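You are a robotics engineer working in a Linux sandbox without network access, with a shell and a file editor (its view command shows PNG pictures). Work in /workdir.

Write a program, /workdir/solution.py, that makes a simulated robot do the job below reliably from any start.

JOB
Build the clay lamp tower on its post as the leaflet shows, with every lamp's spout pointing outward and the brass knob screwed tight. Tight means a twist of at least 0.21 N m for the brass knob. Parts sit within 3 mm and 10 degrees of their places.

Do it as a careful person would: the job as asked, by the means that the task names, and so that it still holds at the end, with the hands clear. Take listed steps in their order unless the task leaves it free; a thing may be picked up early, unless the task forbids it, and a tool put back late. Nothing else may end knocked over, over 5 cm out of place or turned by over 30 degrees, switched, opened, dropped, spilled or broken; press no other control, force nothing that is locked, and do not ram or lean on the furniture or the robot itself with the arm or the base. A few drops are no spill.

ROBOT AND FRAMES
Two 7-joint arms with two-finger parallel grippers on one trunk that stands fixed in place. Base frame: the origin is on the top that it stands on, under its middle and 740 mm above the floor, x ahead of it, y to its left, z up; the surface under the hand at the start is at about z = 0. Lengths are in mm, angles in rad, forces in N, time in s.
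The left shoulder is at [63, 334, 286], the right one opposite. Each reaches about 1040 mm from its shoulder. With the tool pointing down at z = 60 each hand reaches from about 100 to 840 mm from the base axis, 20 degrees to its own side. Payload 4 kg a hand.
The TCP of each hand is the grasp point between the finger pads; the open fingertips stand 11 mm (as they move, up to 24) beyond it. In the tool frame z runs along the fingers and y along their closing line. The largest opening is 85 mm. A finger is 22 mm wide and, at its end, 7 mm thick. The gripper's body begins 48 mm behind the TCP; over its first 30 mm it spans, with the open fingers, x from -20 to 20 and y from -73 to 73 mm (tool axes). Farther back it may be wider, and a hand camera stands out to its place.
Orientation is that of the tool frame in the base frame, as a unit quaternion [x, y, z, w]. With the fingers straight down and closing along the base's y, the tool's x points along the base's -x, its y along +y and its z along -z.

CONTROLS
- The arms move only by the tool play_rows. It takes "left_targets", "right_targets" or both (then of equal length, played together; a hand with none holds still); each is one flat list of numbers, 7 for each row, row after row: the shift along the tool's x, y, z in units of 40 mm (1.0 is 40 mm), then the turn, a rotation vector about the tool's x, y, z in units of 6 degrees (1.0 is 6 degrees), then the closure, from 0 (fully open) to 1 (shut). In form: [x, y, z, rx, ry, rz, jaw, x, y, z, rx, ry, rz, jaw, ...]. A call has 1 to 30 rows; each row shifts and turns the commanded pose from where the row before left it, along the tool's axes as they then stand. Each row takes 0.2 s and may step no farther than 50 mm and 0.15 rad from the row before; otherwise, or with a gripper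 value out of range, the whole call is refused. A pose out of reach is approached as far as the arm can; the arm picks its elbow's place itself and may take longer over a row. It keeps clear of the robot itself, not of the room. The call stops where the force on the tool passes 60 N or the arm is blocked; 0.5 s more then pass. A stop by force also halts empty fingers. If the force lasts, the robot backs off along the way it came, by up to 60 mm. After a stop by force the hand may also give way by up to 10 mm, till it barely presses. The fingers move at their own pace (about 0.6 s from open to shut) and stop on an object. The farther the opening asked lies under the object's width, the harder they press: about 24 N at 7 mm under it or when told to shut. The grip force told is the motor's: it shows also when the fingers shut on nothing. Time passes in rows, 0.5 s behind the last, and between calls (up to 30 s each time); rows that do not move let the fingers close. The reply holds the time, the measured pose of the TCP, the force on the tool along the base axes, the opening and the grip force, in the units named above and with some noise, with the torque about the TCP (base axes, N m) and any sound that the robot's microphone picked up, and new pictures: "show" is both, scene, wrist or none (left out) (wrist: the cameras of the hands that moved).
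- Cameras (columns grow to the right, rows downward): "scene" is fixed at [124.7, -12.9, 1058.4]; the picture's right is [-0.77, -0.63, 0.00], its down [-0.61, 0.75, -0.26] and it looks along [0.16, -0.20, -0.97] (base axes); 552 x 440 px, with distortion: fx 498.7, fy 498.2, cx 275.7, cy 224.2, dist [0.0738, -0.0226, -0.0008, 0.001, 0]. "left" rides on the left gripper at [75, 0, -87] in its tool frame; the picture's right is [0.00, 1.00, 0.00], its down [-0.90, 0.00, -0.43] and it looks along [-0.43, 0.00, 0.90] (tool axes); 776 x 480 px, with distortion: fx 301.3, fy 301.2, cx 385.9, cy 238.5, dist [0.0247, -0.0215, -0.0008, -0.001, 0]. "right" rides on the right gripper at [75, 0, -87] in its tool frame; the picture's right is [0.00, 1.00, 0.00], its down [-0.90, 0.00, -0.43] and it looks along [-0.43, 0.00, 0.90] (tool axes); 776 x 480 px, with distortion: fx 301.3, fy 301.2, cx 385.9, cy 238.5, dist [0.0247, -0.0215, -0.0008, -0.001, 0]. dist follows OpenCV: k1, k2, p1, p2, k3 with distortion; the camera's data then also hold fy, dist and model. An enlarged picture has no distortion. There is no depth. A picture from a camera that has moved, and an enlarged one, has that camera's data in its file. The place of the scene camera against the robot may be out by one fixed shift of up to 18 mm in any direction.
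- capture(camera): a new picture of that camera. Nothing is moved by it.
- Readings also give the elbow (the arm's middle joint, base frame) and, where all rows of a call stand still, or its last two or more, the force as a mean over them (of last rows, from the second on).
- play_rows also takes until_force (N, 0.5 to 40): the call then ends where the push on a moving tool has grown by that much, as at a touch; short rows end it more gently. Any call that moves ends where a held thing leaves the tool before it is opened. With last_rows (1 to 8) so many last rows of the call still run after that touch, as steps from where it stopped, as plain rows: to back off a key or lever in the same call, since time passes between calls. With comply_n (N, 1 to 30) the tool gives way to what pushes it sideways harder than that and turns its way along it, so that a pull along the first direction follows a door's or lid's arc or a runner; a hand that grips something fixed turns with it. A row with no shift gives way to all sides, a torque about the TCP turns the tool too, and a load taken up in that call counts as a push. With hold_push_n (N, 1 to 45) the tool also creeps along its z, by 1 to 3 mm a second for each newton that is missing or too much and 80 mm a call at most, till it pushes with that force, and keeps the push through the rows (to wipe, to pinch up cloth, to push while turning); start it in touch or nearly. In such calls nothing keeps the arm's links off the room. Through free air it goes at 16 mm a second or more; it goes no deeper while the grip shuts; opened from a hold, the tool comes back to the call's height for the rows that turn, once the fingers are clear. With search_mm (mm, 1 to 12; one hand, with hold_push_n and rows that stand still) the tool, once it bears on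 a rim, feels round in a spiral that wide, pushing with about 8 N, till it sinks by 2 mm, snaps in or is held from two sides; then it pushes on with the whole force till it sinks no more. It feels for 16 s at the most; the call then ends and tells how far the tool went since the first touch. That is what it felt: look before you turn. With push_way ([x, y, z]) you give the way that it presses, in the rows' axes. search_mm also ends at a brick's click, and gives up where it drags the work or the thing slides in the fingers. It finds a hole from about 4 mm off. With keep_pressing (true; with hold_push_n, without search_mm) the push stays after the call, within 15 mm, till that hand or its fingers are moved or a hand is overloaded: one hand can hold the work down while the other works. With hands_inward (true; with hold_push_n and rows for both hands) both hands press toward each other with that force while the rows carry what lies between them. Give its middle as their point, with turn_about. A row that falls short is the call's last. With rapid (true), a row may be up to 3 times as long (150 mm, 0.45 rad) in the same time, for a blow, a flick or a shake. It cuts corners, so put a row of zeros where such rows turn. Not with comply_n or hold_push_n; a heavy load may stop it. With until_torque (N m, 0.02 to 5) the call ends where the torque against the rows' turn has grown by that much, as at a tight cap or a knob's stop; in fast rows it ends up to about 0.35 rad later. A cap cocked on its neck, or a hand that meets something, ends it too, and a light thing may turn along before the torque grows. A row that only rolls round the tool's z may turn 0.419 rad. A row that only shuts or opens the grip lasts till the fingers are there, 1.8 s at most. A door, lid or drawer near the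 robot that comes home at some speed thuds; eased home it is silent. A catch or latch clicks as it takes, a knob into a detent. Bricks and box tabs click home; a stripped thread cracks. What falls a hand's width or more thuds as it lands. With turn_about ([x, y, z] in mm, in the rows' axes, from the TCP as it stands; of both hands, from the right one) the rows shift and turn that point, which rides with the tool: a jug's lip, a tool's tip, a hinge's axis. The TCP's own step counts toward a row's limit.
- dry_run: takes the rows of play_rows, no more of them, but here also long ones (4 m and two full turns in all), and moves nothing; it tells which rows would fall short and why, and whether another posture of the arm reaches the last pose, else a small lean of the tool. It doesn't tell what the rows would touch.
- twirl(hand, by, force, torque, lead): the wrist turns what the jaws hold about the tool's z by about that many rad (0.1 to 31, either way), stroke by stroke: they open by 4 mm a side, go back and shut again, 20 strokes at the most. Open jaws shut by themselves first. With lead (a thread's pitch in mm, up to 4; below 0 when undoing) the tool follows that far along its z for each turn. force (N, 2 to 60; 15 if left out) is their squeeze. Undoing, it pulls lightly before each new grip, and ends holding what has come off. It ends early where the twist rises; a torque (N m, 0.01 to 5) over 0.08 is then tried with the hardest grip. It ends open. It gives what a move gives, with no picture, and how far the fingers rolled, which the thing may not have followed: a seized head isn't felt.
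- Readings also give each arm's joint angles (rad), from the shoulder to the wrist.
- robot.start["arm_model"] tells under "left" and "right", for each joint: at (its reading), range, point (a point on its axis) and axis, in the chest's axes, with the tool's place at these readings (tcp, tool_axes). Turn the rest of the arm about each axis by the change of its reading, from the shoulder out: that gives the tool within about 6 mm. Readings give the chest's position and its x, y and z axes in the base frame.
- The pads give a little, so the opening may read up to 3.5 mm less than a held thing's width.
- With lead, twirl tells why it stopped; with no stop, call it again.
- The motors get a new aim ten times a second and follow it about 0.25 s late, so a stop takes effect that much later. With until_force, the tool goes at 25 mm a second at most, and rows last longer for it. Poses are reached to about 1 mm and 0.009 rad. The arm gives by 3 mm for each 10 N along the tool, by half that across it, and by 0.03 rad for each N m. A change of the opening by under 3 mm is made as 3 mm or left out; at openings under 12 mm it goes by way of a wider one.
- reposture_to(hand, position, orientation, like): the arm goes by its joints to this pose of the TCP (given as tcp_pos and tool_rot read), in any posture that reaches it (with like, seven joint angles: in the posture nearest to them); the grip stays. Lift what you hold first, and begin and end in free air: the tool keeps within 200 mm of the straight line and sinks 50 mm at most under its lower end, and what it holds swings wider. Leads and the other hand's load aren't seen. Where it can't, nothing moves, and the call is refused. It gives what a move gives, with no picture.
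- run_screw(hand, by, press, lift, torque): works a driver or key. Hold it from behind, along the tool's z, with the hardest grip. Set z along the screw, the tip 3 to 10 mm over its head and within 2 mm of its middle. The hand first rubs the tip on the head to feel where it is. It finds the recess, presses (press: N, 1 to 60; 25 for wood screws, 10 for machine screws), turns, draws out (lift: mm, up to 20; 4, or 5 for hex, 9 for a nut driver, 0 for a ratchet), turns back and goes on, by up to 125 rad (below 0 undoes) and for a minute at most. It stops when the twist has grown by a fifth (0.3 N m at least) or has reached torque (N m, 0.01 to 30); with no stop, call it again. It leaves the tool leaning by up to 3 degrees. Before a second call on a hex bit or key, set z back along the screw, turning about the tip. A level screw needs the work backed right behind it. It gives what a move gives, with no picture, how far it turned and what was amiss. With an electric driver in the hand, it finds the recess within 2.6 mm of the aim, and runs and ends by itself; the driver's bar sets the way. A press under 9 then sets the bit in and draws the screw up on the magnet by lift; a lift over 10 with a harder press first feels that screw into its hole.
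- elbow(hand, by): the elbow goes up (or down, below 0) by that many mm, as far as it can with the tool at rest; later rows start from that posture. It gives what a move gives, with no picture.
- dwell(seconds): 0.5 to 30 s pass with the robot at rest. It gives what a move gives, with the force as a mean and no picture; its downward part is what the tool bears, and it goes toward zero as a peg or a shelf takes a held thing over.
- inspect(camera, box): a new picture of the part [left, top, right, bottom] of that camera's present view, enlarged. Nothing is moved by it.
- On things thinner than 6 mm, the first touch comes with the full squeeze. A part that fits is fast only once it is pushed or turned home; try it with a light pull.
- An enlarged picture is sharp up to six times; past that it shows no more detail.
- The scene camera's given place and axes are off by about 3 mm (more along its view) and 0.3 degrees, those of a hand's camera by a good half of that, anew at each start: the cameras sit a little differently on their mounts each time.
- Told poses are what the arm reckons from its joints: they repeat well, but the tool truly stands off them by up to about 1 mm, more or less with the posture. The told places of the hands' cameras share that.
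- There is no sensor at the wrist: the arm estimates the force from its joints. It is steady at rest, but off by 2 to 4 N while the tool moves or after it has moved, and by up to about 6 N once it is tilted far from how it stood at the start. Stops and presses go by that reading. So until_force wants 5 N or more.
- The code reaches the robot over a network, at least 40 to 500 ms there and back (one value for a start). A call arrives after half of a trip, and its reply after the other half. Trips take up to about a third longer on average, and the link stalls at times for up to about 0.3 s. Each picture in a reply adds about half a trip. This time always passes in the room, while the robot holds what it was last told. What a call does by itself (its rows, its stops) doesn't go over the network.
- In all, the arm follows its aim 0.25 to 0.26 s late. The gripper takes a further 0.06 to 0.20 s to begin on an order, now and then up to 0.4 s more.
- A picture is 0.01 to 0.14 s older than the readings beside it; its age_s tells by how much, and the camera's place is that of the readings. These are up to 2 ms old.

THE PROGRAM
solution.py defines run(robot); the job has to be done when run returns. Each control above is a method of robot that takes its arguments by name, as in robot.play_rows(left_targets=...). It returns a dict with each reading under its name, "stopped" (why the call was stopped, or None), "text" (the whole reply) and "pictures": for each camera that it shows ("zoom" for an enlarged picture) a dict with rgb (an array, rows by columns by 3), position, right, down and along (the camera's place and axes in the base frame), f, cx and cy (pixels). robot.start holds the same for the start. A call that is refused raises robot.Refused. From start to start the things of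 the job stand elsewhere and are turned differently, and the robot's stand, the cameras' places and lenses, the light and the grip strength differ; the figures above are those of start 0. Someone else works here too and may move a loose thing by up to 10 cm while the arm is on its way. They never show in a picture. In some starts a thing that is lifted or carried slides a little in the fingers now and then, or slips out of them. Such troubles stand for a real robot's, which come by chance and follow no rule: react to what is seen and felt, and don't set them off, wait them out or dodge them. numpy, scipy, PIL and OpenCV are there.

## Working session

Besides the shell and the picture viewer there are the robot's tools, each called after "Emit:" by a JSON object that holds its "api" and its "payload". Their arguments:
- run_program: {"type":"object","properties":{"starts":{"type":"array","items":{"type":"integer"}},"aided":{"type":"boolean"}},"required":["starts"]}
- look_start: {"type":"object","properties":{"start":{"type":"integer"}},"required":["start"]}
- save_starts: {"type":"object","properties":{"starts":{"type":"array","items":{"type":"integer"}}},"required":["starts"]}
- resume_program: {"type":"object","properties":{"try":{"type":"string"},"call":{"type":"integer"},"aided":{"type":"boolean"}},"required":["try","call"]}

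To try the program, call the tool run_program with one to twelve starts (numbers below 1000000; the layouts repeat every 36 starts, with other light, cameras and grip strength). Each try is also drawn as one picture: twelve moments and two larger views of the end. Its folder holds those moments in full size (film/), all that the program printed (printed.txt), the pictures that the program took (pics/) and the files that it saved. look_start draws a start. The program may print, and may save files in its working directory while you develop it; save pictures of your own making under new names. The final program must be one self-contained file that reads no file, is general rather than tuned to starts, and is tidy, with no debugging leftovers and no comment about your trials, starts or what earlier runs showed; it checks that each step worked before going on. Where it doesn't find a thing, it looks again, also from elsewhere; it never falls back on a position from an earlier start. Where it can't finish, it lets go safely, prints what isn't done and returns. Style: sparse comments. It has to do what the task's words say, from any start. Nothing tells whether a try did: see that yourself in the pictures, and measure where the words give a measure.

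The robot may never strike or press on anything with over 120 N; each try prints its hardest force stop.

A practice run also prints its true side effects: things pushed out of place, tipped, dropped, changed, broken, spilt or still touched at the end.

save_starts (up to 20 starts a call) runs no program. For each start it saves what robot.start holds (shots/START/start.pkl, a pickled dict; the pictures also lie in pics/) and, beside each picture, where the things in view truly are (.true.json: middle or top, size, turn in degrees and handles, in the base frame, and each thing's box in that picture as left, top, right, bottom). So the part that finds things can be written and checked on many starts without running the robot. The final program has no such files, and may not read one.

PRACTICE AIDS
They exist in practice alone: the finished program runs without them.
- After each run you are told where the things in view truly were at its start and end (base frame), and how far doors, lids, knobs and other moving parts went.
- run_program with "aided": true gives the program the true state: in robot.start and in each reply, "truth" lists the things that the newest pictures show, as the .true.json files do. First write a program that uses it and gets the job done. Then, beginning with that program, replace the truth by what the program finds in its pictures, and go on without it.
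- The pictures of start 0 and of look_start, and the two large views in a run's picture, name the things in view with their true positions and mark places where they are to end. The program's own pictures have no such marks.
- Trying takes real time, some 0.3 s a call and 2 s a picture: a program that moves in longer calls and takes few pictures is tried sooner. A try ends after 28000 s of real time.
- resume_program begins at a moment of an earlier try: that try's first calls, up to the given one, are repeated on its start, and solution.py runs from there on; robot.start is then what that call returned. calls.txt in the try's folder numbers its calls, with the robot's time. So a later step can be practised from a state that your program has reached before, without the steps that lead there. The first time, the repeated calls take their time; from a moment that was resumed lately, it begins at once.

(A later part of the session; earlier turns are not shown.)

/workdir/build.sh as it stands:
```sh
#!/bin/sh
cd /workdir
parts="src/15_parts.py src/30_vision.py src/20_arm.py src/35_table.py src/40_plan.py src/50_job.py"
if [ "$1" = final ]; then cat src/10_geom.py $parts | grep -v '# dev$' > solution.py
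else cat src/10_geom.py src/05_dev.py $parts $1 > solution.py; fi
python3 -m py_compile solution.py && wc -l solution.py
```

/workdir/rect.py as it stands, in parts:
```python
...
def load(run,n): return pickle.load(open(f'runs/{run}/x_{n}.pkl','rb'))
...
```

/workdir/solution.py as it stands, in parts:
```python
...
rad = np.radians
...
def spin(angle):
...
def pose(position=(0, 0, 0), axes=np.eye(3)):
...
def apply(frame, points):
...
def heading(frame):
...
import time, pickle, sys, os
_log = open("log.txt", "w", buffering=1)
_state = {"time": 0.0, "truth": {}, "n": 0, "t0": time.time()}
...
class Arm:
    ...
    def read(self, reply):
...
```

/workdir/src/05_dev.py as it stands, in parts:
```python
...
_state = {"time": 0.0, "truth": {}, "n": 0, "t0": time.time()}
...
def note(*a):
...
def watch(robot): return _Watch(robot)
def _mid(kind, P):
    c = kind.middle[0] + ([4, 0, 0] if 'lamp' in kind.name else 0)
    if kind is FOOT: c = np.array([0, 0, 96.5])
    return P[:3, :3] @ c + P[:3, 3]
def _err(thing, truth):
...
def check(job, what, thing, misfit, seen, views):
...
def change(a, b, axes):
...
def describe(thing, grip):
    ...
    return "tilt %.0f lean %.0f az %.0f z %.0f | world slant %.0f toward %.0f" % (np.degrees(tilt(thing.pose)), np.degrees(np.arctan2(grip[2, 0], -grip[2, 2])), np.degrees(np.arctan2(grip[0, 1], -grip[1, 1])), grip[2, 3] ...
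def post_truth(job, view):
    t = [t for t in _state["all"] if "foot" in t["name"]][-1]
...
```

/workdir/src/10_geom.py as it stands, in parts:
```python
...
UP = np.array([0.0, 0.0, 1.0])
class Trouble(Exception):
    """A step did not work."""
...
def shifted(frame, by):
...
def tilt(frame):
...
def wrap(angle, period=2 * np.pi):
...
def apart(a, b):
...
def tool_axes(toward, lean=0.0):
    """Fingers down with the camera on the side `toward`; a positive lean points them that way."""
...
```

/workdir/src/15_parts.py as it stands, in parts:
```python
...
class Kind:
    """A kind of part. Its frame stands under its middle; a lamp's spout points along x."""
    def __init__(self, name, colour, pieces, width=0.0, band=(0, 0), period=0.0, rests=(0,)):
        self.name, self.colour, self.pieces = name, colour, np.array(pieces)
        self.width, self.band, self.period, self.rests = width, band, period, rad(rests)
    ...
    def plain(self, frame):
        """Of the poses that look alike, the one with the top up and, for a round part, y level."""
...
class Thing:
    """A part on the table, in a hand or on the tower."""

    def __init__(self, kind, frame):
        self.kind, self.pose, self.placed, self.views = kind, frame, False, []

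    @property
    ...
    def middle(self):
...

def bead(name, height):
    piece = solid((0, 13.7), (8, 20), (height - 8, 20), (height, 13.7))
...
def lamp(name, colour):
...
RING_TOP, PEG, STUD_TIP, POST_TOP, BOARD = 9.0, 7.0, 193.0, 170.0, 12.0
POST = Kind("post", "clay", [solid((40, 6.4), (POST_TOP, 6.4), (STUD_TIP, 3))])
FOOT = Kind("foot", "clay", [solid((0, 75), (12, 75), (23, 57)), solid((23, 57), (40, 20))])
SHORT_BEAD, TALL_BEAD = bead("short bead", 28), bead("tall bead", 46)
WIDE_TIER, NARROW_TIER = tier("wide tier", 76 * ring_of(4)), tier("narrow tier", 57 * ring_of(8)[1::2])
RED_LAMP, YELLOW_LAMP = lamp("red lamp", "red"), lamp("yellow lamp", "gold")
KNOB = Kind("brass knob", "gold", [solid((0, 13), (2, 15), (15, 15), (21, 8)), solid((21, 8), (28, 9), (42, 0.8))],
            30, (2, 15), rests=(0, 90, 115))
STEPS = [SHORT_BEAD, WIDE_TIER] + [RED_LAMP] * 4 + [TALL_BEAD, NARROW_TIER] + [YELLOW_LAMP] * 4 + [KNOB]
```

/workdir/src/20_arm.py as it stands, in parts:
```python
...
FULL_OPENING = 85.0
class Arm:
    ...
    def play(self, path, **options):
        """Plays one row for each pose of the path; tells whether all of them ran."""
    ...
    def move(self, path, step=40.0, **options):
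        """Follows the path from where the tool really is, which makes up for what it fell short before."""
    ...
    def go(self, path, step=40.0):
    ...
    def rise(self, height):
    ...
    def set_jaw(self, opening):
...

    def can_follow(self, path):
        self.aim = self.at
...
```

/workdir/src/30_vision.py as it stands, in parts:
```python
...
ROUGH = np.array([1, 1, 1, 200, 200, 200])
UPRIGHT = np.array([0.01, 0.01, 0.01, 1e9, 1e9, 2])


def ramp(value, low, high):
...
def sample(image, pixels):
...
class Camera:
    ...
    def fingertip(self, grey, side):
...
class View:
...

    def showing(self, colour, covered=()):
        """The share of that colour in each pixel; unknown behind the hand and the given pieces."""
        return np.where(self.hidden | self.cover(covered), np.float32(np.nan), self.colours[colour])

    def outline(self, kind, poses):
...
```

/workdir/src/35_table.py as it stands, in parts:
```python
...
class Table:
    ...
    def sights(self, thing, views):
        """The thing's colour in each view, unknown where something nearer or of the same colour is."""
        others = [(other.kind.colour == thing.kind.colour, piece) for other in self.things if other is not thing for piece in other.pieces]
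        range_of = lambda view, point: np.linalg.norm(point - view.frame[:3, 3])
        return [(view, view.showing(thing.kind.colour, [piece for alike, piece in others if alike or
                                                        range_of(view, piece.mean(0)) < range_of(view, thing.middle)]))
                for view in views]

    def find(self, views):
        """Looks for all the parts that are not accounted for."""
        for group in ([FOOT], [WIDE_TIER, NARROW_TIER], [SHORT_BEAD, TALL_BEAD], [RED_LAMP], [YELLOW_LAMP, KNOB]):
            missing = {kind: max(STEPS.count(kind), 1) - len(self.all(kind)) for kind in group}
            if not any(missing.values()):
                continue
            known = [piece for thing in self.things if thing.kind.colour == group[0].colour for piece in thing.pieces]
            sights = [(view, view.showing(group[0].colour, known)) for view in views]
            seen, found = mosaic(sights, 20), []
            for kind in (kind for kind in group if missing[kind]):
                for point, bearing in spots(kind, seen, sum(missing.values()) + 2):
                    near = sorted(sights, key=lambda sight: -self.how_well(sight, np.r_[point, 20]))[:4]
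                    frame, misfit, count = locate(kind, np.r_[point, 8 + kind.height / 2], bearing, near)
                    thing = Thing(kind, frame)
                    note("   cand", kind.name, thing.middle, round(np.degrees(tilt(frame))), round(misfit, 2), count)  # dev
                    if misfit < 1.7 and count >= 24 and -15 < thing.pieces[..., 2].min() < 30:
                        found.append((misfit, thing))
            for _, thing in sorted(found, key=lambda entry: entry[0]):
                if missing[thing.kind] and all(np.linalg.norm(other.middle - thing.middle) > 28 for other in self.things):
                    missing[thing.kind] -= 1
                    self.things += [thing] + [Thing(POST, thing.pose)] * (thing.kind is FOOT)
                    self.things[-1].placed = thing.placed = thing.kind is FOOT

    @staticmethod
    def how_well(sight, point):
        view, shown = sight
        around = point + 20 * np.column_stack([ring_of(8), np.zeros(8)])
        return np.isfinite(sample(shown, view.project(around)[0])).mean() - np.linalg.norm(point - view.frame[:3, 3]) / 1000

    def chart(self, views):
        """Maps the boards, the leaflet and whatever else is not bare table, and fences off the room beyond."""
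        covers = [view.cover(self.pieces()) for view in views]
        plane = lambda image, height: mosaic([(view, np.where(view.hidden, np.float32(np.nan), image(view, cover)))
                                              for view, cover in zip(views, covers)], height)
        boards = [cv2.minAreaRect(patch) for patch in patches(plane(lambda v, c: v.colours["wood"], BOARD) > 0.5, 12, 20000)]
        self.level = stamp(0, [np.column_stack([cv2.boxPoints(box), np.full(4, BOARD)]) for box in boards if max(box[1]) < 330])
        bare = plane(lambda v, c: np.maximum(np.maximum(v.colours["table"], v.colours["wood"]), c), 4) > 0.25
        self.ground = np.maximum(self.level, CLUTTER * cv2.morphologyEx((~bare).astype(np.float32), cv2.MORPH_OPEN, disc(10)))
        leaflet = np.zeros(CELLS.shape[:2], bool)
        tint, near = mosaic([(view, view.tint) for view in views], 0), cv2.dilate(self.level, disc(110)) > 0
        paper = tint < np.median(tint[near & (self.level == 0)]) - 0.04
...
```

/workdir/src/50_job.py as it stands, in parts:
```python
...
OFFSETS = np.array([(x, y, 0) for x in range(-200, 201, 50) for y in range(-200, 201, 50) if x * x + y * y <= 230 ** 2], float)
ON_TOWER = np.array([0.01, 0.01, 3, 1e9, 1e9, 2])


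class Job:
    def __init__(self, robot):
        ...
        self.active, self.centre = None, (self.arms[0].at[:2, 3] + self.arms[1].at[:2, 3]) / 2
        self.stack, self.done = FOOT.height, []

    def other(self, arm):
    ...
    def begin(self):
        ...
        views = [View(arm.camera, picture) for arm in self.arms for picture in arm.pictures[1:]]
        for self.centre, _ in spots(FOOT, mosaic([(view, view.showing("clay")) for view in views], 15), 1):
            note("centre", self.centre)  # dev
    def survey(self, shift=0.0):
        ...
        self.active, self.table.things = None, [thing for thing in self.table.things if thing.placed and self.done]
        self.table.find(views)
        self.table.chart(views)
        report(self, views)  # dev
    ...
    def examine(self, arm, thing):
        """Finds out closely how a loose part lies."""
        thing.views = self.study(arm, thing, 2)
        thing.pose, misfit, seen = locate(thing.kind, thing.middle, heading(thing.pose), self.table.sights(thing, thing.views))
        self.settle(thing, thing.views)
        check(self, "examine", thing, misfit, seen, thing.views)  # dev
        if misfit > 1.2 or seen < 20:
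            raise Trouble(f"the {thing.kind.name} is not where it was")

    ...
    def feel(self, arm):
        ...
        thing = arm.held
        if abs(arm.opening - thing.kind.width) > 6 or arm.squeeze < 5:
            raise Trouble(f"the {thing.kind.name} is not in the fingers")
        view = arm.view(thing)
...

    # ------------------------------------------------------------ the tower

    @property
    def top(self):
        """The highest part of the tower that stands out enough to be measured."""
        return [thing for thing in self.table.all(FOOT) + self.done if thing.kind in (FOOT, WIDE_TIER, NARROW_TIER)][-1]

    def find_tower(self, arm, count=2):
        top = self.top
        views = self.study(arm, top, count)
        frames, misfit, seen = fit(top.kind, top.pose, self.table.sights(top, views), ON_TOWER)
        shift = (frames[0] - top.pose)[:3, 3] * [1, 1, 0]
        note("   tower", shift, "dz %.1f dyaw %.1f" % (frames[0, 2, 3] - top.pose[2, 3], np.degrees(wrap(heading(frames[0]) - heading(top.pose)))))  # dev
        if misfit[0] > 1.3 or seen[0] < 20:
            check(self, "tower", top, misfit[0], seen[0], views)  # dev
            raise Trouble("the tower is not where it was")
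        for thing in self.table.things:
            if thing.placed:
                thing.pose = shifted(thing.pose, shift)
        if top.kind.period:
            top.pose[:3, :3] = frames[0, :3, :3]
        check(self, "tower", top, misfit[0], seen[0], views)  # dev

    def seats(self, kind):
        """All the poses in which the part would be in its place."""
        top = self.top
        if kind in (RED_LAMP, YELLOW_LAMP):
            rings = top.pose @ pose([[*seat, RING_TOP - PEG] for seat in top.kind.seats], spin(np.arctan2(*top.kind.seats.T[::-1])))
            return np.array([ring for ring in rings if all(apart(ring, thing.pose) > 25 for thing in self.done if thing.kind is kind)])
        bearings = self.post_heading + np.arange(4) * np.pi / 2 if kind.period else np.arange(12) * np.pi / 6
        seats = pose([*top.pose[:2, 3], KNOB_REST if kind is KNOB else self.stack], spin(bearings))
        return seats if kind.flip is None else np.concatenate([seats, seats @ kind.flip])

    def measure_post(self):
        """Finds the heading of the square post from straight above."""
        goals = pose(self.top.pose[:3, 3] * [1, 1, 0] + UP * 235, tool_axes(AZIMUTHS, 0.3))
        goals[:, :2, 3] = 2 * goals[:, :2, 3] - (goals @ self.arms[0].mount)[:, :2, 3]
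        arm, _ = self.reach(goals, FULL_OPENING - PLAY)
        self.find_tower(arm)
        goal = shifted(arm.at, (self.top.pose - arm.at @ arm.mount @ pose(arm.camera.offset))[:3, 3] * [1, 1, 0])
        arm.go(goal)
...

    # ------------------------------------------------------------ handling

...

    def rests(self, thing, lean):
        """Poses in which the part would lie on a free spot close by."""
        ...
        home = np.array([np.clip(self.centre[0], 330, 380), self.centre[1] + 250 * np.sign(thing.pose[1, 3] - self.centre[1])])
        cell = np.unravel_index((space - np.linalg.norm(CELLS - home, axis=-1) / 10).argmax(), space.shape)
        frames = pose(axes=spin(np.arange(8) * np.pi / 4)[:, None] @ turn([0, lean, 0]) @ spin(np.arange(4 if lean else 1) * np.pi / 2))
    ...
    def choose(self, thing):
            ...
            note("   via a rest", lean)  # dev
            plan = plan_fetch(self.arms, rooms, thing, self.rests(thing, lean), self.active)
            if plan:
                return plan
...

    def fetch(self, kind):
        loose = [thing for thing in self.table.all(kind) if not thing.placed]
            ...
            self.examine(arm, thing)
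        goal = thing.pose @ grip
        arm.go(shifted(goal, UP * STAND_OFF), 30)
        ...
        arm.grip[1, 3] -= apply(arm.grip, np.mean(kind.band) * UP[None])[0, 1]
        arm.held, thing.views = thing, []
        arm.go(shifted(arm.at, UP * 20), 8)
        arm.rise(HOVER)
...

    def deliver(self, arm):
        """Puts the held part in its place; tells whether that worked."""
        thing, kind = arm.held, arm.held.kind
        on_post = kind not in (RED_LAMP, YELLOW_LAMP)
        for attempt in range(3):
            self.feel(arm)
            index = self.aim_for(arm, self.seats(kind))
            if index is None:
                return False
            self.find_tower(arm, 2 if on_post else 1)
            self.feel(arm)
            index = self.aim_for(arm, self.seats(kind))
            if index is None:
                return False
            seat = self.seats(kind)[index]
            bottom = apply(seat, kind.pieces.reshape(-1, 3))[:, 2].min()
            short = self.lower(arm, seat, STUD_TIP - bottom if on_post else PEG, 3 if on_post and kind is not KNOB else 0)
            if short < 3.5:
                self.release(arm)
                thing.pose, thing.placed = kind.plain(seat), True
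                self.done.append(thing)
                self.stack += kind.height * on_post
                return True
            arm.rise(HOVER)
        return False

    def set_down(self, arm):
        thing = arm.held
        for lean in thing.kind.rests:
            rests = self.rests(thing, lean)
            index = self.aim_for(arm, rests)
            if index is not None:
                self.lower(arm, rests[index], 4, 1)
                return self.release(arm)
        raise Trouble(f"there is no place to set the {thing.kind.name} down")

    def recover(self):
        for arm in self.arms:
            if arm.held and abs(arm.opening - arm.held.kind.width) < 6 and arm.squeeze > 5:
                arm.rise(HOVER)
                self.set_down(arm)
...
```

```bash
cd /workdir && grep -n -E "rolled|strokes|stopped|right_tcp_pos|right_torque" runs/007_start3/printed.txt | tail -20; tail -25 runs/007_start3/solution.py; python3 - <<'E'
import pickle
d = pickle.load(open('/workdir/runs/007_start3/log.pkl','rb'))
print(type(d), len(d))
try:
    for r in d[-8:]:
        t = r.get('truth') if isinstance(r, dict) else None
        if t: print([(x['name'], x['centre'], x['yaw']) for x in t if 'foot' in x['name'] or 'knob' in x['name']])
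except Exception as e: print(e, d.keys())
E
```

```text
28:right n 7 err [-0.1  0.  -1.4] [ 0.24 -0.08  0.16] q [-0.152, 0.344, -0.775, 1.899, 0.281, 1.014, 0.822] F [0.4, 1.9, -5.1] op 30.0 stopped in row 7 (right hand): the force on the tool changed by as much as was asked; the commanded pose now lies on the row's line, as far along as the tool got t 54.4
38:right_tcp_pos: [385.9, -172.0, 208.6]
41:right_torque: [-0.29, 0.04, 0.21]
49:stopped in row 7 (right hand): the force on the tool changed by as much as was asked; the commanded pose now lies on the row's line, as far along as the tool got
60:right_tcp_pos: [385.3, -172.2, 205.9]
64:right_torque: [-0.16, -0.09, 0.1]
71:fingers rolled: 16.406
72:strokes: 6
83:right_tcp_pos: [385.0, -172.6, 204.4]
87:right_torque: [-0.14, 0.1, 0.02]
94:fingers rolled: 12.741
95:strokes: 5
106:right_tcp_pos: [385.9, -172.1, 203.3]
110:right_torque: [0.04, 0.28, 0.23]
117:fingers rolled: 8.308
118:strokes: 5
119:stopped: the twist at the wrist rose to the torque asked for
    r=robot.capture(camera='right'); K=np.array([t for t in r['truth'] if t['name']=='brass knob'][0]['centre']); print(K)
    x.move('right',[K[0],K[1],90])
    x.zoom('knob_top','right',K,28)
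    x.move('right',[K[0],K[1],37],step=20)
    x.grip('right',1-22/85)
    x.zoom('knob_held','right',K,28)
    x.move('right',[K[0],K[1],270])
    H=np.array([F[0],F[1],275.])
    x.move('right',H,toolR(D(90)))
    x.zoom('knob_b','left',H-[0,0,5],28)
    x.move('right',H,toolR(D(90),D(60)))
    p,R=x.pose('right'); x.zoom('knob_c','left',p+R[:,2]*15,22)
    x.move('right',H,toolR(D(90)))
    H[2]=193+25+6
    x.move('right',H)
    for i in range(5): x.move('right',H+[0.3*(i+1),0,0])
    for i in range(5): x.move('right',H+[0.3*(4-i),0,0])
    x.move('left',[F[0],F[1]+160,235],toolR(D(90),D(-64.5)))
    x.zoom('k0','left',[F[0],F[1],200],28)
    r=x.move('right',H-[0,0,14],step=2,until_force=6); print(r['text'])
    x.zoom('k1','left',[F[0],F[1],200],28)
    for i in range(6):
        r=x.up(robot.twirl(hand='right',by=31,force=15,torque=0.3,lead=1.0)); print(r['text'][:1500])
        x.zoom('k%d'%(i+2),'left',[F[0],F[1],200],28)
        if r['stopped']: break
<class 'list'> 24
```

```bash
cd /workdir && python3 - <<'E'
import re
def sub(path, a, b, n=1):
    s = open(path).read()
    assert s.count(a) >= 1, (path, a)
    open(path, 'w').write(s.replace(a, b) if n == 0 else s.replace(a, b, n))

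P='src/15_parts.py'
sub(P, '''        self.name, self.colour, self.pieces = name, colour, np.array(pieces)''', '''        self.name, self.colours, self.pieces = name, set(colour.split()), np.array(pieces)''')
sub(P, '''    def __init__(self, kind, frame):
        self.kind, self.pose, self.placed, self.views = kind, frame, False, []
''', '''    def __init__(self, kind, frame, parts=()):
        self.kind, self.pose, self.parts = kind, frame, [self, *parts]
        self.placed = self.examined = False
''')
sub(P, '''def bead(name, height):''', '''def joined(parts):
    """Parts that move together, as one thing in the frame of the first."""
    first, colours = parts[0], " ".join(colour for part in parts for colour in part.kind.colours)
    pieces = apply(np.linalg.inv(first.pose), np.concatenate([part.pieces for part in parts]))
    return Thing(Kind(first.kind.name, colours, pieces, period=first.kind.period), first.pose, parts)


def bead(name, height):''')
sub(P, '''STEPS = [''', '''TIERS, LAMPS = (WIDE_TIER, NARROW_TIER), (RED_LAMP, YELLOW_LAMP)
STEPS = [''')

V='src/30_vision.py'
sub(V, '''    def showing(self, colour, covered=()):
        """The share of that colour in each pixel; unknown behind the hand and the given pieces."""
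        return np.where(self.hidden | self.cover(covered), np.float32(np.nan), self.colours[colour])
''', '''    def showing(self, colours, covered=()):
        """The share of those colours in each pixel; unknown behind the hand and the given pieces."""
        share = np.minimum(sum(self.colours[colour] for colour in colours), 1)
        return np.where(self.hidden | self.cover(covered), np.float32(np.nan), share)

    def square_near(self, point, side, cell=0.15):
        """The level square whose sides show the sharpest edges: its pose, and how far it stands out from other headings."""
        grid = np.stack(np.meshgrid(*[np.arange(-70, 71) * cell] * 2, [0], indexing="ij"), -1)[:, :, 0]
        half, found = round(side / 2 / cell), []
        for frame in pose(point, spin(rad(np.arange(90)))):
            image = np.log(np.nan_to_num(sample(self.rgb, self.project(apply(frame, grid))[0])) + 20)
            image, score = cv2.GaussianBlur(image, (0, 0), 1), 0
            for axis, size in enumerate([(2 * half, 1), (1, 2 * half)]):
                edge = np.sqrt(np.linalg.norm(cv2.blur(np.gradient(image, axis=axis), size), axis=-1))
                score = score + np.roll(edge, half, axis) + np.roll(edge, -half, axis)
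            score = score[half:-half, half:-half]
            found.append((score.max(), frame @ pose(grid[half:-half, half:-half].reshape(-1, 3)[score.argmax()])))
        scores = np.array([score for score, _ in found])
        return found[scores.argmax()][1], scores.max() / np.median(scores)
''')

T='src/35_table.py'
sub(T, '''        others = [(other.kind.colour == thing.kind.colour, piece) for other in self.things if other is not thing for piece in other.pieces]''',
 '''        others = [(other.kind.colours & thing.kind.colours, piece) for other in self.things if other not in thing.parts for piece in other.pieces]''')
sub(T, '''view.showing(thing.kind.colour, [piece for alike, piece in others if alike or
                                                        range_of''', '''view.showing(thing.kind.colours, [piece for alike, piece in others if alike or
                                                         range_of''')
sub(T, "if thing.kind.colour == group[0].colour for", "if thing.kind.colours == group[0].colours for")
sub(T, "view.showing(group[0].colour, known)", "view.showing(group[0].colours, known)")
J='src/50_job.py'
sub(J, 'view.showing("clay")', 'view.showing(FOOT.colours)')
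E
./build.sh && python3 - <<'E'
import pickle, numpy as np, time
exec(open('/workdir/solution.py').read().replace('open("log.txt", "w", buffering=1)','open("/dev/null","w")'))
d = pickle.load(open('/workdir/runs/009_start0/post_0096.pkl','rb'))
v = View.__new__(View); v.rgb, v.frame, v.focal, v.centre = d['rgb'].astype('f4'), d['frame'], d['focal'], d['centre']
t=time.time(); P, s = v.square_near(np.r_[d['at'][:2,3], 170], 9); print(P[:3,3], np.degrees(heading(P)), s, d['at'][:2,3], time.time()-t)
E
```

```text
1250 solution.py
[ 398.4 -190.   170. ] 0.0 2.3404086 [ 399.  -190.3] 0.1841597557067871
```

```bash
cd /workdir && python3 - <<'E'
def sub(path, a, b, n=1):
    s = open(path).read()
    assert s.count(a) >= 1, (path, a)
    open(path, 'w').write(s.replace(a, b) if n == 0 else s.replace(a, b, n))
T='src/35_table.py'
s = open(T).read()
a = s.index("    def find(self, views):"); b = s.index("    @staticmethod\n    def how_well")
s = s[:a] + '''    def find(self, views):
        """Looks for all the parts that are not accounted for, on the table and then higher up on the tower."""
        for group in ([FOOT], TIERS, [SHORT_BEAD, TALL_BEAD], [RED_LAMP], [YELLOW_LAMP, KNOB]):
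            for height in [20] + [thing.pose[2, 3] + 30 for thing in self.things if thing.placed and thing.kind in (FOOT, *TIERS)]:
                missing = {kind: max(STEPS.count(kind), 1) - len(self.all(kind)) for kind in group}
                for thing in self.candidates(missing, views, height) if any(missing.values()) else ():
                    if missing[thing.kind] and all(np.linalg.norm(other.middle - thing.middle) > 28 for other in self.things):
                        missing[thing.kind] -= 1
                        self.things += [thing] + [Thing(POST, thing.pose)] * (thing.kind is FOOT)
                        self.things[-1].placed = thing.placed = thing.kind is FOOT

    def candidates(self, missing, views, height):
        """What looks like a missing part with its middle at about that height, the likeliest first."""
        colours = next(iter(missing)).colours
        known = [piece for thing in self.things if thing.kind.colours == colours for piece in thing.pieces]
        sights = [(view, view.showing(colours, known)) for view in views]
        seen, found = mosaic(sights, height), []
        if height > 20:
            seen[np.linalg.norm(CELLS - self.all(FOOT)[0].pose[:2, 3], axis=-1) > 150] = 0
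        for kind in (kind for kind in missing if missing[kind]):
            for point, bearing in spots(kind, seen, sum(missing.values()) + 2):
                near = sorted(sights, key=lambda sight: -self.how_well(sight, np.r_[point, height]))[:4]
                frame, misfit, count = locate(kind, np.r_[point, height - 12 + kind.height / 2], bearing, near)
                thing = Thing(kind, frame)
                note("   cand", kind.name, thing.middle, round(np.degrees(tilt(frame))), round(misfit, 2), count) if height > 20 else 0  # dev
                if misfit < 1.7 and count >= 24 and -35 < thing.pieces[..., 2].min() - height < 15:
                    found.append((misfit, thing))
        return [thing for _, thing in sorted(found, key=lambda entry: entry[0])]

    def move_tower(self, part, frame):
        """Shifts and turns all that is built so that one part of it comes to stand at `frame`."""
        motion = pose([*frame[:2, 3], part.pose[2, 3]], frame[:3, :3]) @ np.linalg.inv(part.pose)
        for thing in self.things:
            if thing.placed:
                thing.pose = motion @ thing.pose

    def find_tower(self, views):
        """Finds what is built so far, in case it has been moved."""
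        tower = joined([thing for thing in self.things if thing.placed and thing.kind is not POST])
        sights = [(view, view.showing(tower.kind.colours)) for view in views]
        near = sorted(sights, key=lambda sight: -self.how_well(sight, tower.middle))[:3]
        frame, misfit, _ = best_of(*fit(tower.kind, tower.pose, near, ON_LEVEL))
        note("   whole tower", frame[:3, 3] - tower.pose[:3, 3], misfit)  # dev
        for point, _ in spots(FOOT, mosaic(sights, 20), 2) if misfit > 1.3 else ():
            starts = pose([*point, 0], spin(np.arange(20) * np.pi / 10))
            found = best_of(*fit(tower.kind, starts, near, ON_LEVEL, (24, 18, 12, 8, 6, 4, 3)))
            note("   whole tower at", point, found[0][:3, 3] - tower.pose[:3, 3], found[1])  # dev
            if found[1] < misfit - 0.2:
                frame, misfit, _ = found
        self.move_tower(tower, frame)

''' + s[b:]
open(T,'w').write(s)
sub('src/30_vision.py', "UPRIGHT = np.array([0.01, 0.01, 0.01, 1e9, 1e9, 2])\n", "UPRIGHT = np.array([0.01, 0.01, 0.01, 1e9, 1e9, 2])\nON_LEVEL = np.array([0.01, 0.01, 3, 1e9, 1e9, 2])\n")

J='src/50_job.py'
sub(J, "ON_TOWER = np.array([0.01, 0.01, 3, 1e9, 1e9, 2])\n", "")
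sub(J, '''        self.table.find(views)
''', '''        if self.done:
            self.table.find_tower(views)
        self.table.find(views)
''')
sub(J, '''        thing.views = self.study(arm, thing, 2)
        thing.pose, misfit, seen = locate(thing.kind, thing.middle, heading(thing.pose), self.table.sights(thing, thing.views))
        self.settle(thing, thing.views)
        check(self, "examine", thing, misfit, seen, thing.views)  # dev
''', '''        views = self.study(arm, thing, 2)
        thing.pose, misfit, seen = locate(thing.kind, thing.middle, heading(thing.pose), self.table.sights(thing, views))
        thing.examined = True
        self.settle(thing, views)
        check(self, "examine", thing, misfit, seen, views)  # dev
''')
s = open(J).read()
a = s.index("    # ------------------------------------------------------------ the tower"); b = s.index("    # ------------------------------------------------------------ handling")
s = s[:a] + '''    # ------------------------------------------------------------ the tower

    @property
    def top(self):
        """The highest part of the tower that stands out enough to be measured."""
        return [thing for thing in self.table.all(FOOT) + self.done if thing.kind in (FOOT, *TIERS)][-1]

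    @property
    def post(self):
        return self.table.all(POST)[0]

    def measure_tower(self, arm, count):
        """Finds the tower closely by its top part and the lamps on that."""
        top = joined([self.top] + [lamp for lamp in self.done if lamp.kind in LAMPS and lamp.pose[2, 3] > self.top.pose[2, 3]])
        views = self.study(arm, top, count)
        frame, misfit, seen = best_of(*fit(top.kind, top.pose, self.table.sights(top, views), ON_LEVEL))
        check(self, "tower d%s r%.1f" % ((frame - top.pose)[:3, 3], np.degrees(wrap(heading(frame) - heading(top.pose)))), Thing(top.kind, frame, top.parts), misfit, seen, views)  # dev
        if misfit > 1.3 or seen < 20:
            raise Trouble("the tower is not where it was")
        self.table.move_tower(top, frame)

    def measure_post(self):
        """Finds the heading of the square post from straight above."""
        goals = pose([*self.post.pose[:2, 3], 235], tool_axes(AZIMUTHS, 0.3))
        goals[:, :2, 3] = 2 * goals[:, :2, 3] - (goals @ self.arms[0].mount)[:, :2, 3]
        arm, _ = self.reach(goals, FULL_OPENING - PLAY)
        self.measure_tower(arm, 1)
        goal = shifted(arm.at, (self.post.pose - arm.at @ arm.mount @ pose(arm.camera.offset))[:3, 3] * [1, 1, 0])
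        arm.go([goal, shifted(goal, UP * (235 - goal[2, 3]))])
        view = arm.view(self.post)
        square, clearness = view.square_near(self.post.pose[:3, 3] + UP * POST_TOP, 9)
        post_truth(self, view, square, clearness)  # dev
        if clearness < 1.3:
            raise Trouble("the post's square was not made out")
        self.post_heading = heading(square)

    def seats(self, kind):
        """All the poses in which the part would be in its place."""
        top = self.top
        if kind in LAMPS:
            rings = top.pose @ pose([[*seat, RING_TOP - PEG] for seat in top.kind.seats], spin(np.arctan2(*top.kind.seats.T[::-1])))
            return np.array([ring for ring in rings if all(apart(ring, thing.pose) > 25 for thing in self.done if thing.kind is kind)])
        bearings = self.post_heading + np.arange(4) * np.pi / 2 if kind in TIERS else np.arange(12) * np.pi / 6
        seats = pose([*self.post.pose[:2, 3], KNOB_REST if kind is KNOB else self.stack], spin(bearings))
        return seats if kind.flip is None else np.concatenate([seats, seats @ kind.flip])

    def accept(self, thing):
        """Counts the part as built in if it sits in one of its places."""
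        seats = self.seats(thing.kind)
        seat, frame = seats[apart(seats, thing.pose).argmin()], thing.kind.plain(thing.pose)
        askew = abs(wrap(heading(frame) - heading(seat))) if thing.kind in LAMPS else 0
        if apart(frame, seat) < 4 and max(askew, tilt(frame)) < rad(7):
            thing.pose, thing.placed = pose(seat[:3, 3], spin(heading(frame))), True
            self.done.append(thing)
            self.stack += thing.kind.height * (thing.kind not in LAMPS)
        return thing.placed

    def verify(self, arm, thing):
        """Looks at a part that has just been let go. A bead, which does not show against the clay, was felt going home."""
        if thing.kind.flip is None:
            views = self.study(arm, thing, 1)
            frame, misfit, seen = best_of(*fit(thing.kind, thing.pose, self.table.sights(thing, views), [0.05, 0.05, 3, 3e3, 3e3, 2]))
            check(self, "verify d%s r%s" % change(thing.pose, frame, np.eye(3)), Thing(thing.kind, frame, thing.parts), misfit, seen, views)  # dev
            if misfit > 1.2:
                return False
            thing.pose = frame
        return self.accept(thing)

''' + s[b:]
a = s.index("    def rests(self, thing, lean):"); b = s.index("        cell = np.unravel_index((space")
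s = s[:a] + '''    def rests(self, thing, lean, side):
        """Poses in which the part would lie on a free spot on that side of the tower."""
        heights = stamp(self.table.ground, self.table.pieces(thing))
        flat = (heights == self.table.level) & (cv2.morphologyEx(heights, cv2.MORPH_GRADIENT, disc(2)) == 0)
        space = np.minimum(cv2.distanceTransform(flat.astype(np.uint8), cv2.DIST_L2, 5) * CELL, 35 + np.abs(thing.kind.pieces[..., :2]).max())
        home = np.array([np.clip(self.centre[0], 330, 380), self.centre[1] + 250 * side])
''' + s[b:]
s = s.replace('''            plan = plan_fetch(self.arms, rooms, thing, self.rests(thing, lean), self.active)
''', '''            rests = self.rests(thing, lean, 1 if thing.pose[1, 3] > self.centre[1] else -1)
            plan = plan_fetch(self.arms, rooms, thing, rests, self.active)
''')
a = s.index("    def fetch(self, kind):"); b = s.index("        goal = thing.pose @ grip")
s = s[:a] + '''    def approach(self, thing):
        cost, arm, grip, path = self.choose(thing)
        note("plan", thing.kind.name, arm.hand, "cost %.1f" % cost, describe(thing, grip))  # dev
        self.take_over(arm)
        arm.set_jaw(thing.kind.width + PLAY if thing.examined else FULL_OPENING)
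        arm.go(path)
        return arm, grip

    def fetch(self, thing):
        kind, (arm, grip) = thing.kind, self.approach(thing)
''' + s[b:]
s = s.replace("        arm.held, thing.views = thing, []\n", "        arm.held, thing.examined = thing, False\n")
a = s.index("    def deliver(self, arm):")
s = s[:a] + '''    def deliver(self, arm):
        """Puts the held part in its place and lets go; tells whether it came to that."""
        thing, kind = arm.held, arm.held.kind
        for attempt in range(3):
            self.feel(arm)
            if self.aim_for(arm, self.seats(kind)) is None:
                return False
            self.measure_tower(arm, 1 if kind in LAMPS else 2)
            self.feel(arm)
            index = self.aim_for(arm, self.seats(kind))
            if index is None:
                return False
            seat = self.seats(kind)[index]
            entry = PEG if kind in LAMPS else STUD_TIP - kind.plain(seat)[2, 3]
            short = self.lower(arm, seat, entry, 0 if kind in (*LAMPS, KNOB) else 3)
            if kind is KNOB and 3.5 < short < entry + 3:
                short -= arm.feel_for_hole()
                note("   searched", short, arm.at[:3, 3] - (seat @ np.linalg.inv(arm.grip))[:3, 3], arm.force)  # dev
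            if short < 3.5:
                self.release(arm)
                thing.pose = kind.plain(seat)
                return True
            arm.rise(HOVER)
        return False

    def set_down(self, arm):
        thing = arm.held
        for lean in thing.kind.rests:
            for side in (arm.side, -arm.side):
                rests = self.rests(thing, lean, side)
                index = self.aim_for(arm, rests)
                if index is not None:
                    self.lower(arm, rests[index], 4, 1)
                    return self.release(arm)
        raise Trouble(f"there is no place to set the {thing.kind.name} down")

    def recover(self):
        """Sets down what is still held and takes the hands up."""
        for arm in self.arms:
            arm.read(self.robot.dwell(seconds=0.5))
            if arm.holds():
                arm.rise(HOVER)
                self.set_down(arm)
            arm.held = None
            if arm.at[2, 3] < HOVER - 3:
                arm.set_jaw(min(max(arm.jaw, arm.opening + PLAY), FULL_OPENING))
                arm.rise(HOVER)

    def add(self, kind):
        """Builds in one part of that kind; of several, the one that lies worst goes first."""
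        for attempt in range(4):
            loose = [thing for thing in self.table.all(kind) if not thing.placed]
            if not loose:
                raise Trouble(f"no {kind.name} was found")
            if kind in TIERS:
                self.measure_post()
            thing = max(loose, key=lambda thing: tilt(thing.pose) + 4 * (thing.middle[2] > 45))
            self.examine(self.approach(thing)[0], thing)
            if self.accept(thing):
                return
            arm = self.fetch(thing)
            if not self.deliver(arm):
                self.set_down(arm)
            elif self.verify(arm, thing):
                return
        raise Trouble(f"the {kind.name} would not go into its place")

    def tighten(self):
        knob = self.done[-1]
        over = lambda: pose([*self.post.pose[:2, 3], self.stack - KNOB.height + 8 + fingertip(KNOB.width)], tool_axes(AZIMUTHS))
        arm, index = self.reach(over(), KNOB.width)
        self.measure_tower(arm, 2)
        arm, index = self.reach(over(), KNOB.width)
        goal = over()[index]
        arm.go(shifted(goal, UP * 45), 15)
        if not arm.move(goal, 4, until_force=GUARD):
            raise Trouble("the fingers met something on the way to the knob")
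        for _ in range(6):
            reply = arm.read(self.robot.twirl(hand=arm.hand, by=31, force=15, torque=0.32, lead=1.0))
            note("   twirl", reply["stopped"], arm.at[:3, 3] - goal[:3, 3], arm.opening, arm.force, arm.torque, reply["text"].split("chest axes")[-1].split("\\n", 1)[-1].replace("\\n", "; "))  # dev
            if "torque" in (reply["stopped"] or ""):
                break
        else:
            raise Trouble("the knob did not get tight")
        arm.jaw = KNOB.width + PLAY
        arm.go(shifted(arm.at, UP * 25), 8)
        arm.rise(HOVER)
        views = self.study(arm, knob, 2)
        frame, misfit, seen = best_of(*fit(KNOB, knob.pose, self.table.sights(knob, views), UPRIGHT))
        check(self, "tight %s" % frame[:3, 3], Thing(KNOB, frame, knob.parts), misfit, seen, views)  # dev

    def insist(self, step, *arguments):
        """Does a step; after trouble it tidies up, looks at the whole table again and starts the step anew."""
        for attempt in range(5):
            try:
                if attempt:
                    self.recover()
                    self.survey((-40, 0, 40)[attempt % 3])
                return step(*arguments)
            except (Trouble, self.robot.Refused) as trouble:
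                print(f"Trouble: {trouble}")
                note("TROUBLE", trouble)  # dev
                failure = trouble
        raise failure

    def build(self):
        self.begin()
        self.insist(self.survey)
        for kind in STEPS:
            self.insist(self.add, kind)
            note("DONE", kind.name, "real %.0f" % (time.time() - _state["t0"]))  # dev
        self.insist(self.tighten)
        self.take_over(None)


def run(robot):
    robot = watch(robot)  # dev
    job = Job(robot)
    job.build()
'''
s = s.replace('''        if abs(arm.opening - thing.kind.width) > 6 or arm.squeeze < 5:
            raise Trouble(f"the {thing.kind.name} is not in''', '''        if not arm.holds():
            raise Trouble(f"the {thing.kind.name} is not in''')
s = s.replace("        self.stack, self.done = FOOT.height, []\n", "        self.stack, self.done, self.post_heading = FOOT.height, [], 0.0\n")
open(J,'w').write(s)

A='src/20_arm.py'
sub(A, '''    def can_follow(self, path):''', '''    def holds(self):
        return self.held is not None and abs(self.opening - self.held.kind.width) < 6 and self.squeeze > 5

    def feel_for_hole(self):
        """Presses the held part down and lets it feel round; tells how far it sank."""
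        self.aim = before = self.at
        self.play(np.array([before] * 3), hold_push_n=7, search_mm=4, push_way=(-before[2, :3]).tolist())
        self.aim = self.at
        return before[2, 3] - self.at[2, 3]

    def can_follow(self, path):''')

D='src/05_dev.py'
s = open(D).read()
s = s[:s.index("def post_truth")] + '''def post_truth(job, view, square, clearness):
    t = [t for t in _state.get("all", []) if "foot" in t["name"]][-1:]
    note("   post", np.degrees(heading(square)), "clear %.2f" % clearness, (square - job.post.pose)[:2, 3], *[("err", square[:2, 3] - a["centre"][:2], wrap(np.degrees(heading(square)) - a["yaw"], 90)) for a in t])
    px = view.project(apply(square, np.array([[4.5, 4.5, 0], [4.5, -4.5, 0], [-4.5, -4.5, 0], [-4.5, 4.5, 0]])))[0]; c = px.mean(0); k = 150 / np.ptp(px, axis=0).max()
    im = cv2.warpAffine(np.clip(view.rgb[:, :, ::-1], 0, 255).astype('u1'), np.array([[k, 0, 150 - k * c[0]], [0, k, 150 - k * c[1]]]), (300, 300))
    for p in (px - c) * k + 150: cv2.circle(im, tuple(np.round(p).astype(int).tolist()), 2, (0, 255, 0), -1)
    cv2.imwrite("o_%04d_post.jpg" % _state["n"], im)
'''
s = s.replace('''    c = kind.middle[0] + ([4, 0, 0] if 'lamp' in kind.name else 0)
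    if kind is FOOT: c''', '''    c = kind.middle[0] + ([4, 0, 0] if 'lamp' in kind.name else 0)
    if 'tier' in kind.name: c = np.array([0, 0, 16.0])
    if kind.name == 'foot': c''')
open(D,'w').write(s)
E
./build.sh
```

```text
1331 solution.py
```

Emit:
{"api": "run_program", "payload": {"starts": [0,3,35], "aided": true}}

```text
start 0: the program crashed; ended at 622 s after 453 calls; force stops 0; side effects: none; picture: runs/010_start0/film.png
truly, at the start (base frame, mm): lamp tower foot middle [398.0, -190.0, 97.0], turned -90.0 degrees; short bead middle [454.0, -75.0, 26.0], turned -5.0 degrees; wide tier middle [433.0, 95.0, 28.0], turned -45.0 degrees; red oil lamp middle [232.0, -76.0, 13.0], turned -97.0 degrees; red oil lamp middle [284.0, 41.0, 25.0], turned -110.0 degrees; red oil lamp middle [288.0, 120.0, 25.0], turned -60.0 degrees; red oil lamp middle [379.0, -44.0, 25.0], turned -100.0 degrees; tall bead middle [561.0, -485.0, 20.0], turned -93.0 degrees; narrow tier middle [433.0, -475.0, 28.0], turned -90.0 degrees; yellow oil lamp middle [234.0, -374.0, 15.0], turned -50.0 degrees; yellow oil lamp middle [379.0, -323.0, 25.0], turned 70.0 degrees; yellow oil lamp middle [469.0, -316.0, 25.0], turned -26.0 degrees; yellow oil lamp middle [272.0, -529.0, 25.0], turned -112.0 degrees; brass knob middle [367.0, -565.0, 27.0], turned 115.0 degrees; leaflet middle [675.0, -164.0, 133.0], turned -90.0 degrees; narrow tier board middle [388.0, -440.0, 6.0], turned -90.0 degrees
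truly, at the end (base frame, mm): lamp tower foot middle [398.0, -190.0, 97.0], turned -90.0 degrees; short bead middle [398.0, -190.0, 54.0], turned -16.0 degrees; wide tier middle [398.0, -190.0, 84.0], turned -90.0 degrees; red oil lamp middle [319.0, -190.0, 82.0], turned -88.0 degrees; red oil lamp middle [478.0, -191.0, 82.0], turned 91.0 degrees; red oil lamp middle [399.0, -110.0, 81.0], turned 179.0 degrees; red oil lamp middle [379.0, -44.0, 25.0], turned -100.0 degrees; tall bead middle [561.0, -485.0, 20.0], turned -93.0 degrees; narrow tier middle [433.0, -475.0, 28.0], turned -90.0 degrees; yellow oil lamp middle [234.0, -374.0, 15.0], turned -50.0 degrees; yellow oil lamp middle [379.0, -323.0, 25.0], turned 70.0 degrees; yellow oil lamp middle [469.0, -316.0, 25.0], turned -26.0 degrees; yellow oil lamp middle [272.0, -529.0, 25.0], turned -112.0 degrees; brass knob middle [367.0, -565.0, 27.0], turned 115.0 degrees; leaflet middle [675.0, -164.0, 133.0], turned -90.0 degrees; narrow tier board middle [388.0, -440.0, 6.0], turned -90.0 degrees
Trouble: the left arm did not get where it was sent
Trouble: the left arm did not get where it was sent
Trouble: the left arm did not get where it was sent
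Trouble: the left arm did not get where it was sent
Trouble: the left arm did not get where it was sent
Traceback (most recent call last):
  File "solution.py", line 1331, in run
    job.build()
    ~~~~~~~~~^^
  File "solution.py", line 1322, in build
    self.insist(self.add, kind)
    ~~~~~~~~~~~^^^^^^^^^^^^^^^^
  File "solution.py", line 1316, in insist
    raise failure
  File "solution.py", line 1310, in insist
    self.survey((-40, 0, 40)[attempt % 3])
    ~~~~~~~~~~~^^^^^^^^^^^^^^^^^^^^^^^^^^^
  File "solution.py", line 962, in survey
    self.park(arm)
    ~~~~~~~~~^^^^^
  File "solution.py", line 941, in park
    self.cross(arm, self.post_at(arm, -80, 390))
    ~~~~~~~~~~^^^^^^^^^^^^^^^^^^^^^^^^^^^^^^^^^^
  File "solution.py", line 934, in cross
    arm.rise(HIGH)
    ~~~~~~~~^^^^^^
  File "solution.py", line 542, in rise
    self.go(shifted(self.at, UP * (height - self.at[2, 3])), 25)
    ~~~~~~~^^^^^^^^^^^^^^^^^^^^^^^^^^^^^^^^^^^^^^^^^^^^^^^^^^^^^
  File "solution.py", line 538, in go
    raise Trouble(f"the {self.hand} arm did not get where it was sent")
<run_path>.Trouble: the left arm did not get where it was sent

start 3: the program crashed; ended at 272 s after 257 calls; force stops 0; side effects: tower tier is still touched; picture: runs/010_start3/film.png
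truly, at the start (base frame, mm): lamp tower foot middle [386.0, -172.0, 97.0], turned -91.0 degrees; short bead middle [480.0, -43.0, 26.0], turned -91.0 degrees; wide tier middle [427.0, 98.0, 28.0], turned -46.0 degrees; red oil lamp middle [282.0, -37.0, 25.0], turned -76.0 degrees; red oil lamp middle [278.0, 46.0, 25.0], turned -111.0 degrees; red oil lamp middle [282.0, 124.0, 25.0], turned -61.0 degrees; red oil lamp middle [372.0, -41.0, 25.0], turned -101.0 degrees; tall bead middle [508.0, -357.0, 35.0], turned -87.0 degrees; narrow tier middle [433.0, -475.0, 28.0], turned -90.0 degrees; yellow oil lamp middle [290.0, -310.0, 25.0], turned 11.0 degrees; yellow oil lamp middle [269.0, -405.0, 25.0], turned -69.0 degrees; yellow oil lamp middle [288.0, -504.0, 25.0], turned -60.0 degrees; yellow oil lamp middle [377.0, -313.0, 25.0], turned 124.0 degrees; brass knob middle [343.0, -555.0, 33.0], turned 90.0 degrees; narrow tier board middle [388.0, -440.0, 6.0], turned -90.0 degrees; leaflet middle [682.0, -252.0, 133.0], turned -90.0 degrees
truly, at the end (base frame, mm): lamp tower foot middle [386.0, -172.0, 97.0], turned -91.0 degrees; short bead middle [385.0, -173.0, 54.0], turned -111.0 degrees; wide tier middle [287.0, -73.0, 241.0], turned -90.0 degrees; red oil lamp middle [282.0, -37.0, 25.0], turned -76.0 degrees; red oil lamp middle [278.0, 46.0, 25.0], turned -111.0 degrees; red oil lamp middle [282.0, 124.0, 25.0], turned -61.0 degrees; red oil lamp middle [372.0, -41.0, 25.0], turned -101.0 degrees; tall bead middle [508.0, -357.0, 35.0], turned -87.0 degrees; narrow tier middle [433.0, -475.0, 28.0], turned -90.0 degrees; yellow oil lamp middle [290.0, -310.0, 25.0], turned 11.0 degrees; yellow oil lamp middle [269.0, -405.0, 25.0], turned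 -69.0 degrees; yellow oil lamp middle [288.0, -504.0, 25.0], turned -60.0 degrees; yellow oil lamp middle [377.0, -313.0, 25.0], turned 124.0 degrees; brass knob middle [343.0, -555.0, 33.0], turned 90.0 degrees; wide tier board middle [382.0, 63.0, 6.0], turned -91.0 degrees; narrow tier board middle [388.0, -440.0, 6.0], turned -90.0 degrees
Trouble: there is no place to set the wide tier down
Trouble: there is no place to set the wide tier down
Trouble: there is no place to set the wide tier down
Trouble: there is no place to set the wide tier down
Trouble: there is no place to set the wide tier down
Traceback (most recent call last):
  File "solution.py", line 1331, in run
    job.build()
    ~~~~~~~~~^^
  File "solution.py", line 1322, in build
    self.insist(self.add, kind)
    ~~~~~~~~~~~^^^^^^^^^^^^^^^^
  File "solution.py", line 1316, in insist
    raise failure
  File "solution.py", line 1309, in insist
    self.recover()
    ~~~~~~~~~~~~^^
  File "solution.py", line 1255, in recover
    self.set_down(arm)
    ~~~~~~~~~~~~~^^^^^
  File "solution.py", line 1247, in set_down
    raise Trouble(f"there is no place to set the {thing.kind.name} down")
<run_path>.Trouble: there is no place to set the wide tier down

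start 35: the program crashed; ended at 1421 s after 1147 calls; force stops 0; side effects: none; picture: runs/010_start35/film.png
truly, at the start (base frame, mm): lamp tower foot middle [405.0, 12.0, 97.0], turned -90.0 degrees; short bead middle [552.0, 97.0, 20.0], turned 48.0 degrees; wide tier middle [433.0, 295.0, 28.0], turned -45.0 degrees; red oil lamp middle [289.0, 159.0, 25.0], turned -75.0 degrees; red oil lamp middle [241.0, 415.0, 13.0], turned -164.0 degrees; red oil lamp middle [288.0, 320.0, 25.0], turned -60.0 degrees; red oil lamp middle [379.0, 156.0, 25.0], turned -100.0 degrees; tall bead middle [493.0, -106.0, 35.0], turned 102.0 degrees; narrow tier middle [473.0, -307.0, 28.0], turned -160.0 degrees; yellow oil lamp middle [250.0, -100.0, 25.0], turned -140.0 degrees; yellow oil lamp middle [340.0, -271.0, 25.0], turned 65.0 degrees; yellow oil lamp middle [236.0, -315.0, 16.0], turned -51.0 degrees; yellow oil lamp middle [346.0, -132.0, 25.0], turned -177.0 degrees; brass knob middle [343.0, -355.0, 33.0], turned 90.0 degrees; narrow tier board middle [388.0, -240.0, 6.0], turned -90.0 degrees; wide tier board middle [388.0, 260.0, 6.0], turned -90.0 degrees
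truly, at the end (base frame, mm): lamp tower foot middle [405.0, 12.0, 97.0], turned -90.0 degrees; short bead middle [405.0, 11.0, 54.0], turned 13.0 degrees; wide tier middle [405.0, 12.0, 84.0], turned -88.0 degrees; red oil lamp middle [325.0, 9.0, 82.0], turned -92.0 degrees; red oil lamp middle [408.0, -68.0, 82.0], turned 3.0 degrees; red oil lamp middle [485.0, 14.0, 82.0], turned 92.0 degrees; red oil lamp middle [403.0, 91.0, 82.0], turned -179.0 degrees; tall bead middle [406.0, 11.0, 123.0], turned 119.0 degrees; narrow tier middle [405.0, 11.0, 162.0], turned -179.0 degrees; yellow oil lamp middle [363.0, -32.0, 160.0], turned -44.0 degrees; yellow oil lamp middle [449.0, -30.0, 160.0], turned 46.0 degrees; yellow oil lamp middle [361.0, 53.0, 160.0], turned -133.0 degrees; yellow oil lamp middle [448.0, 55.0, 160.0], turned 136.0 degrees; brass knob middle [405.0, 12.0, 205.0], turned 152.0 degrees; narrow tier board middle [388.0, -240.0, 6.0], turned -90.0 degrees; wide tier board middle [388.0, 260.0, 6.0], turned -90.0 degrees
Trouble: the fingers missed the red lamp
Trouble: there is no way to take the yellow lamp
Trouble: there is no way to take the yellow lamp
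Trouble: no arm reaches the tower
Trouble: no arm reaches the tower
Trouble: no arm reaches the tower
Trouble: no arm reaches the tower
Trouble: no arm reaches the tower
Traceback (most recent call last):
  File "solution.py", line 1331, in run
    job.build()
    ~~~~~~~~~^^
  File "solution.py", line 1324, in build
    self.insist(self.tighten)
    ~~~~~~~~~~~^^^^^^^^^^^^^^
  File "solution.py", line 1316, in insist
    raise failure
  File "solution.py", line 1311, in insist
    return step(*arguments)
  File "solution.py", line 1283, in tighten
    arm, index = self.reach(over(), KNOB.width)
                 ~~~~~~~~~~^^^^^^^^^^^^^^^^^^^^
  File "solution.py", line 1128, in reach
    raise Trouble("no arm reaches the tower")
<run_path>.Trouble: no arm reaches the tower
```

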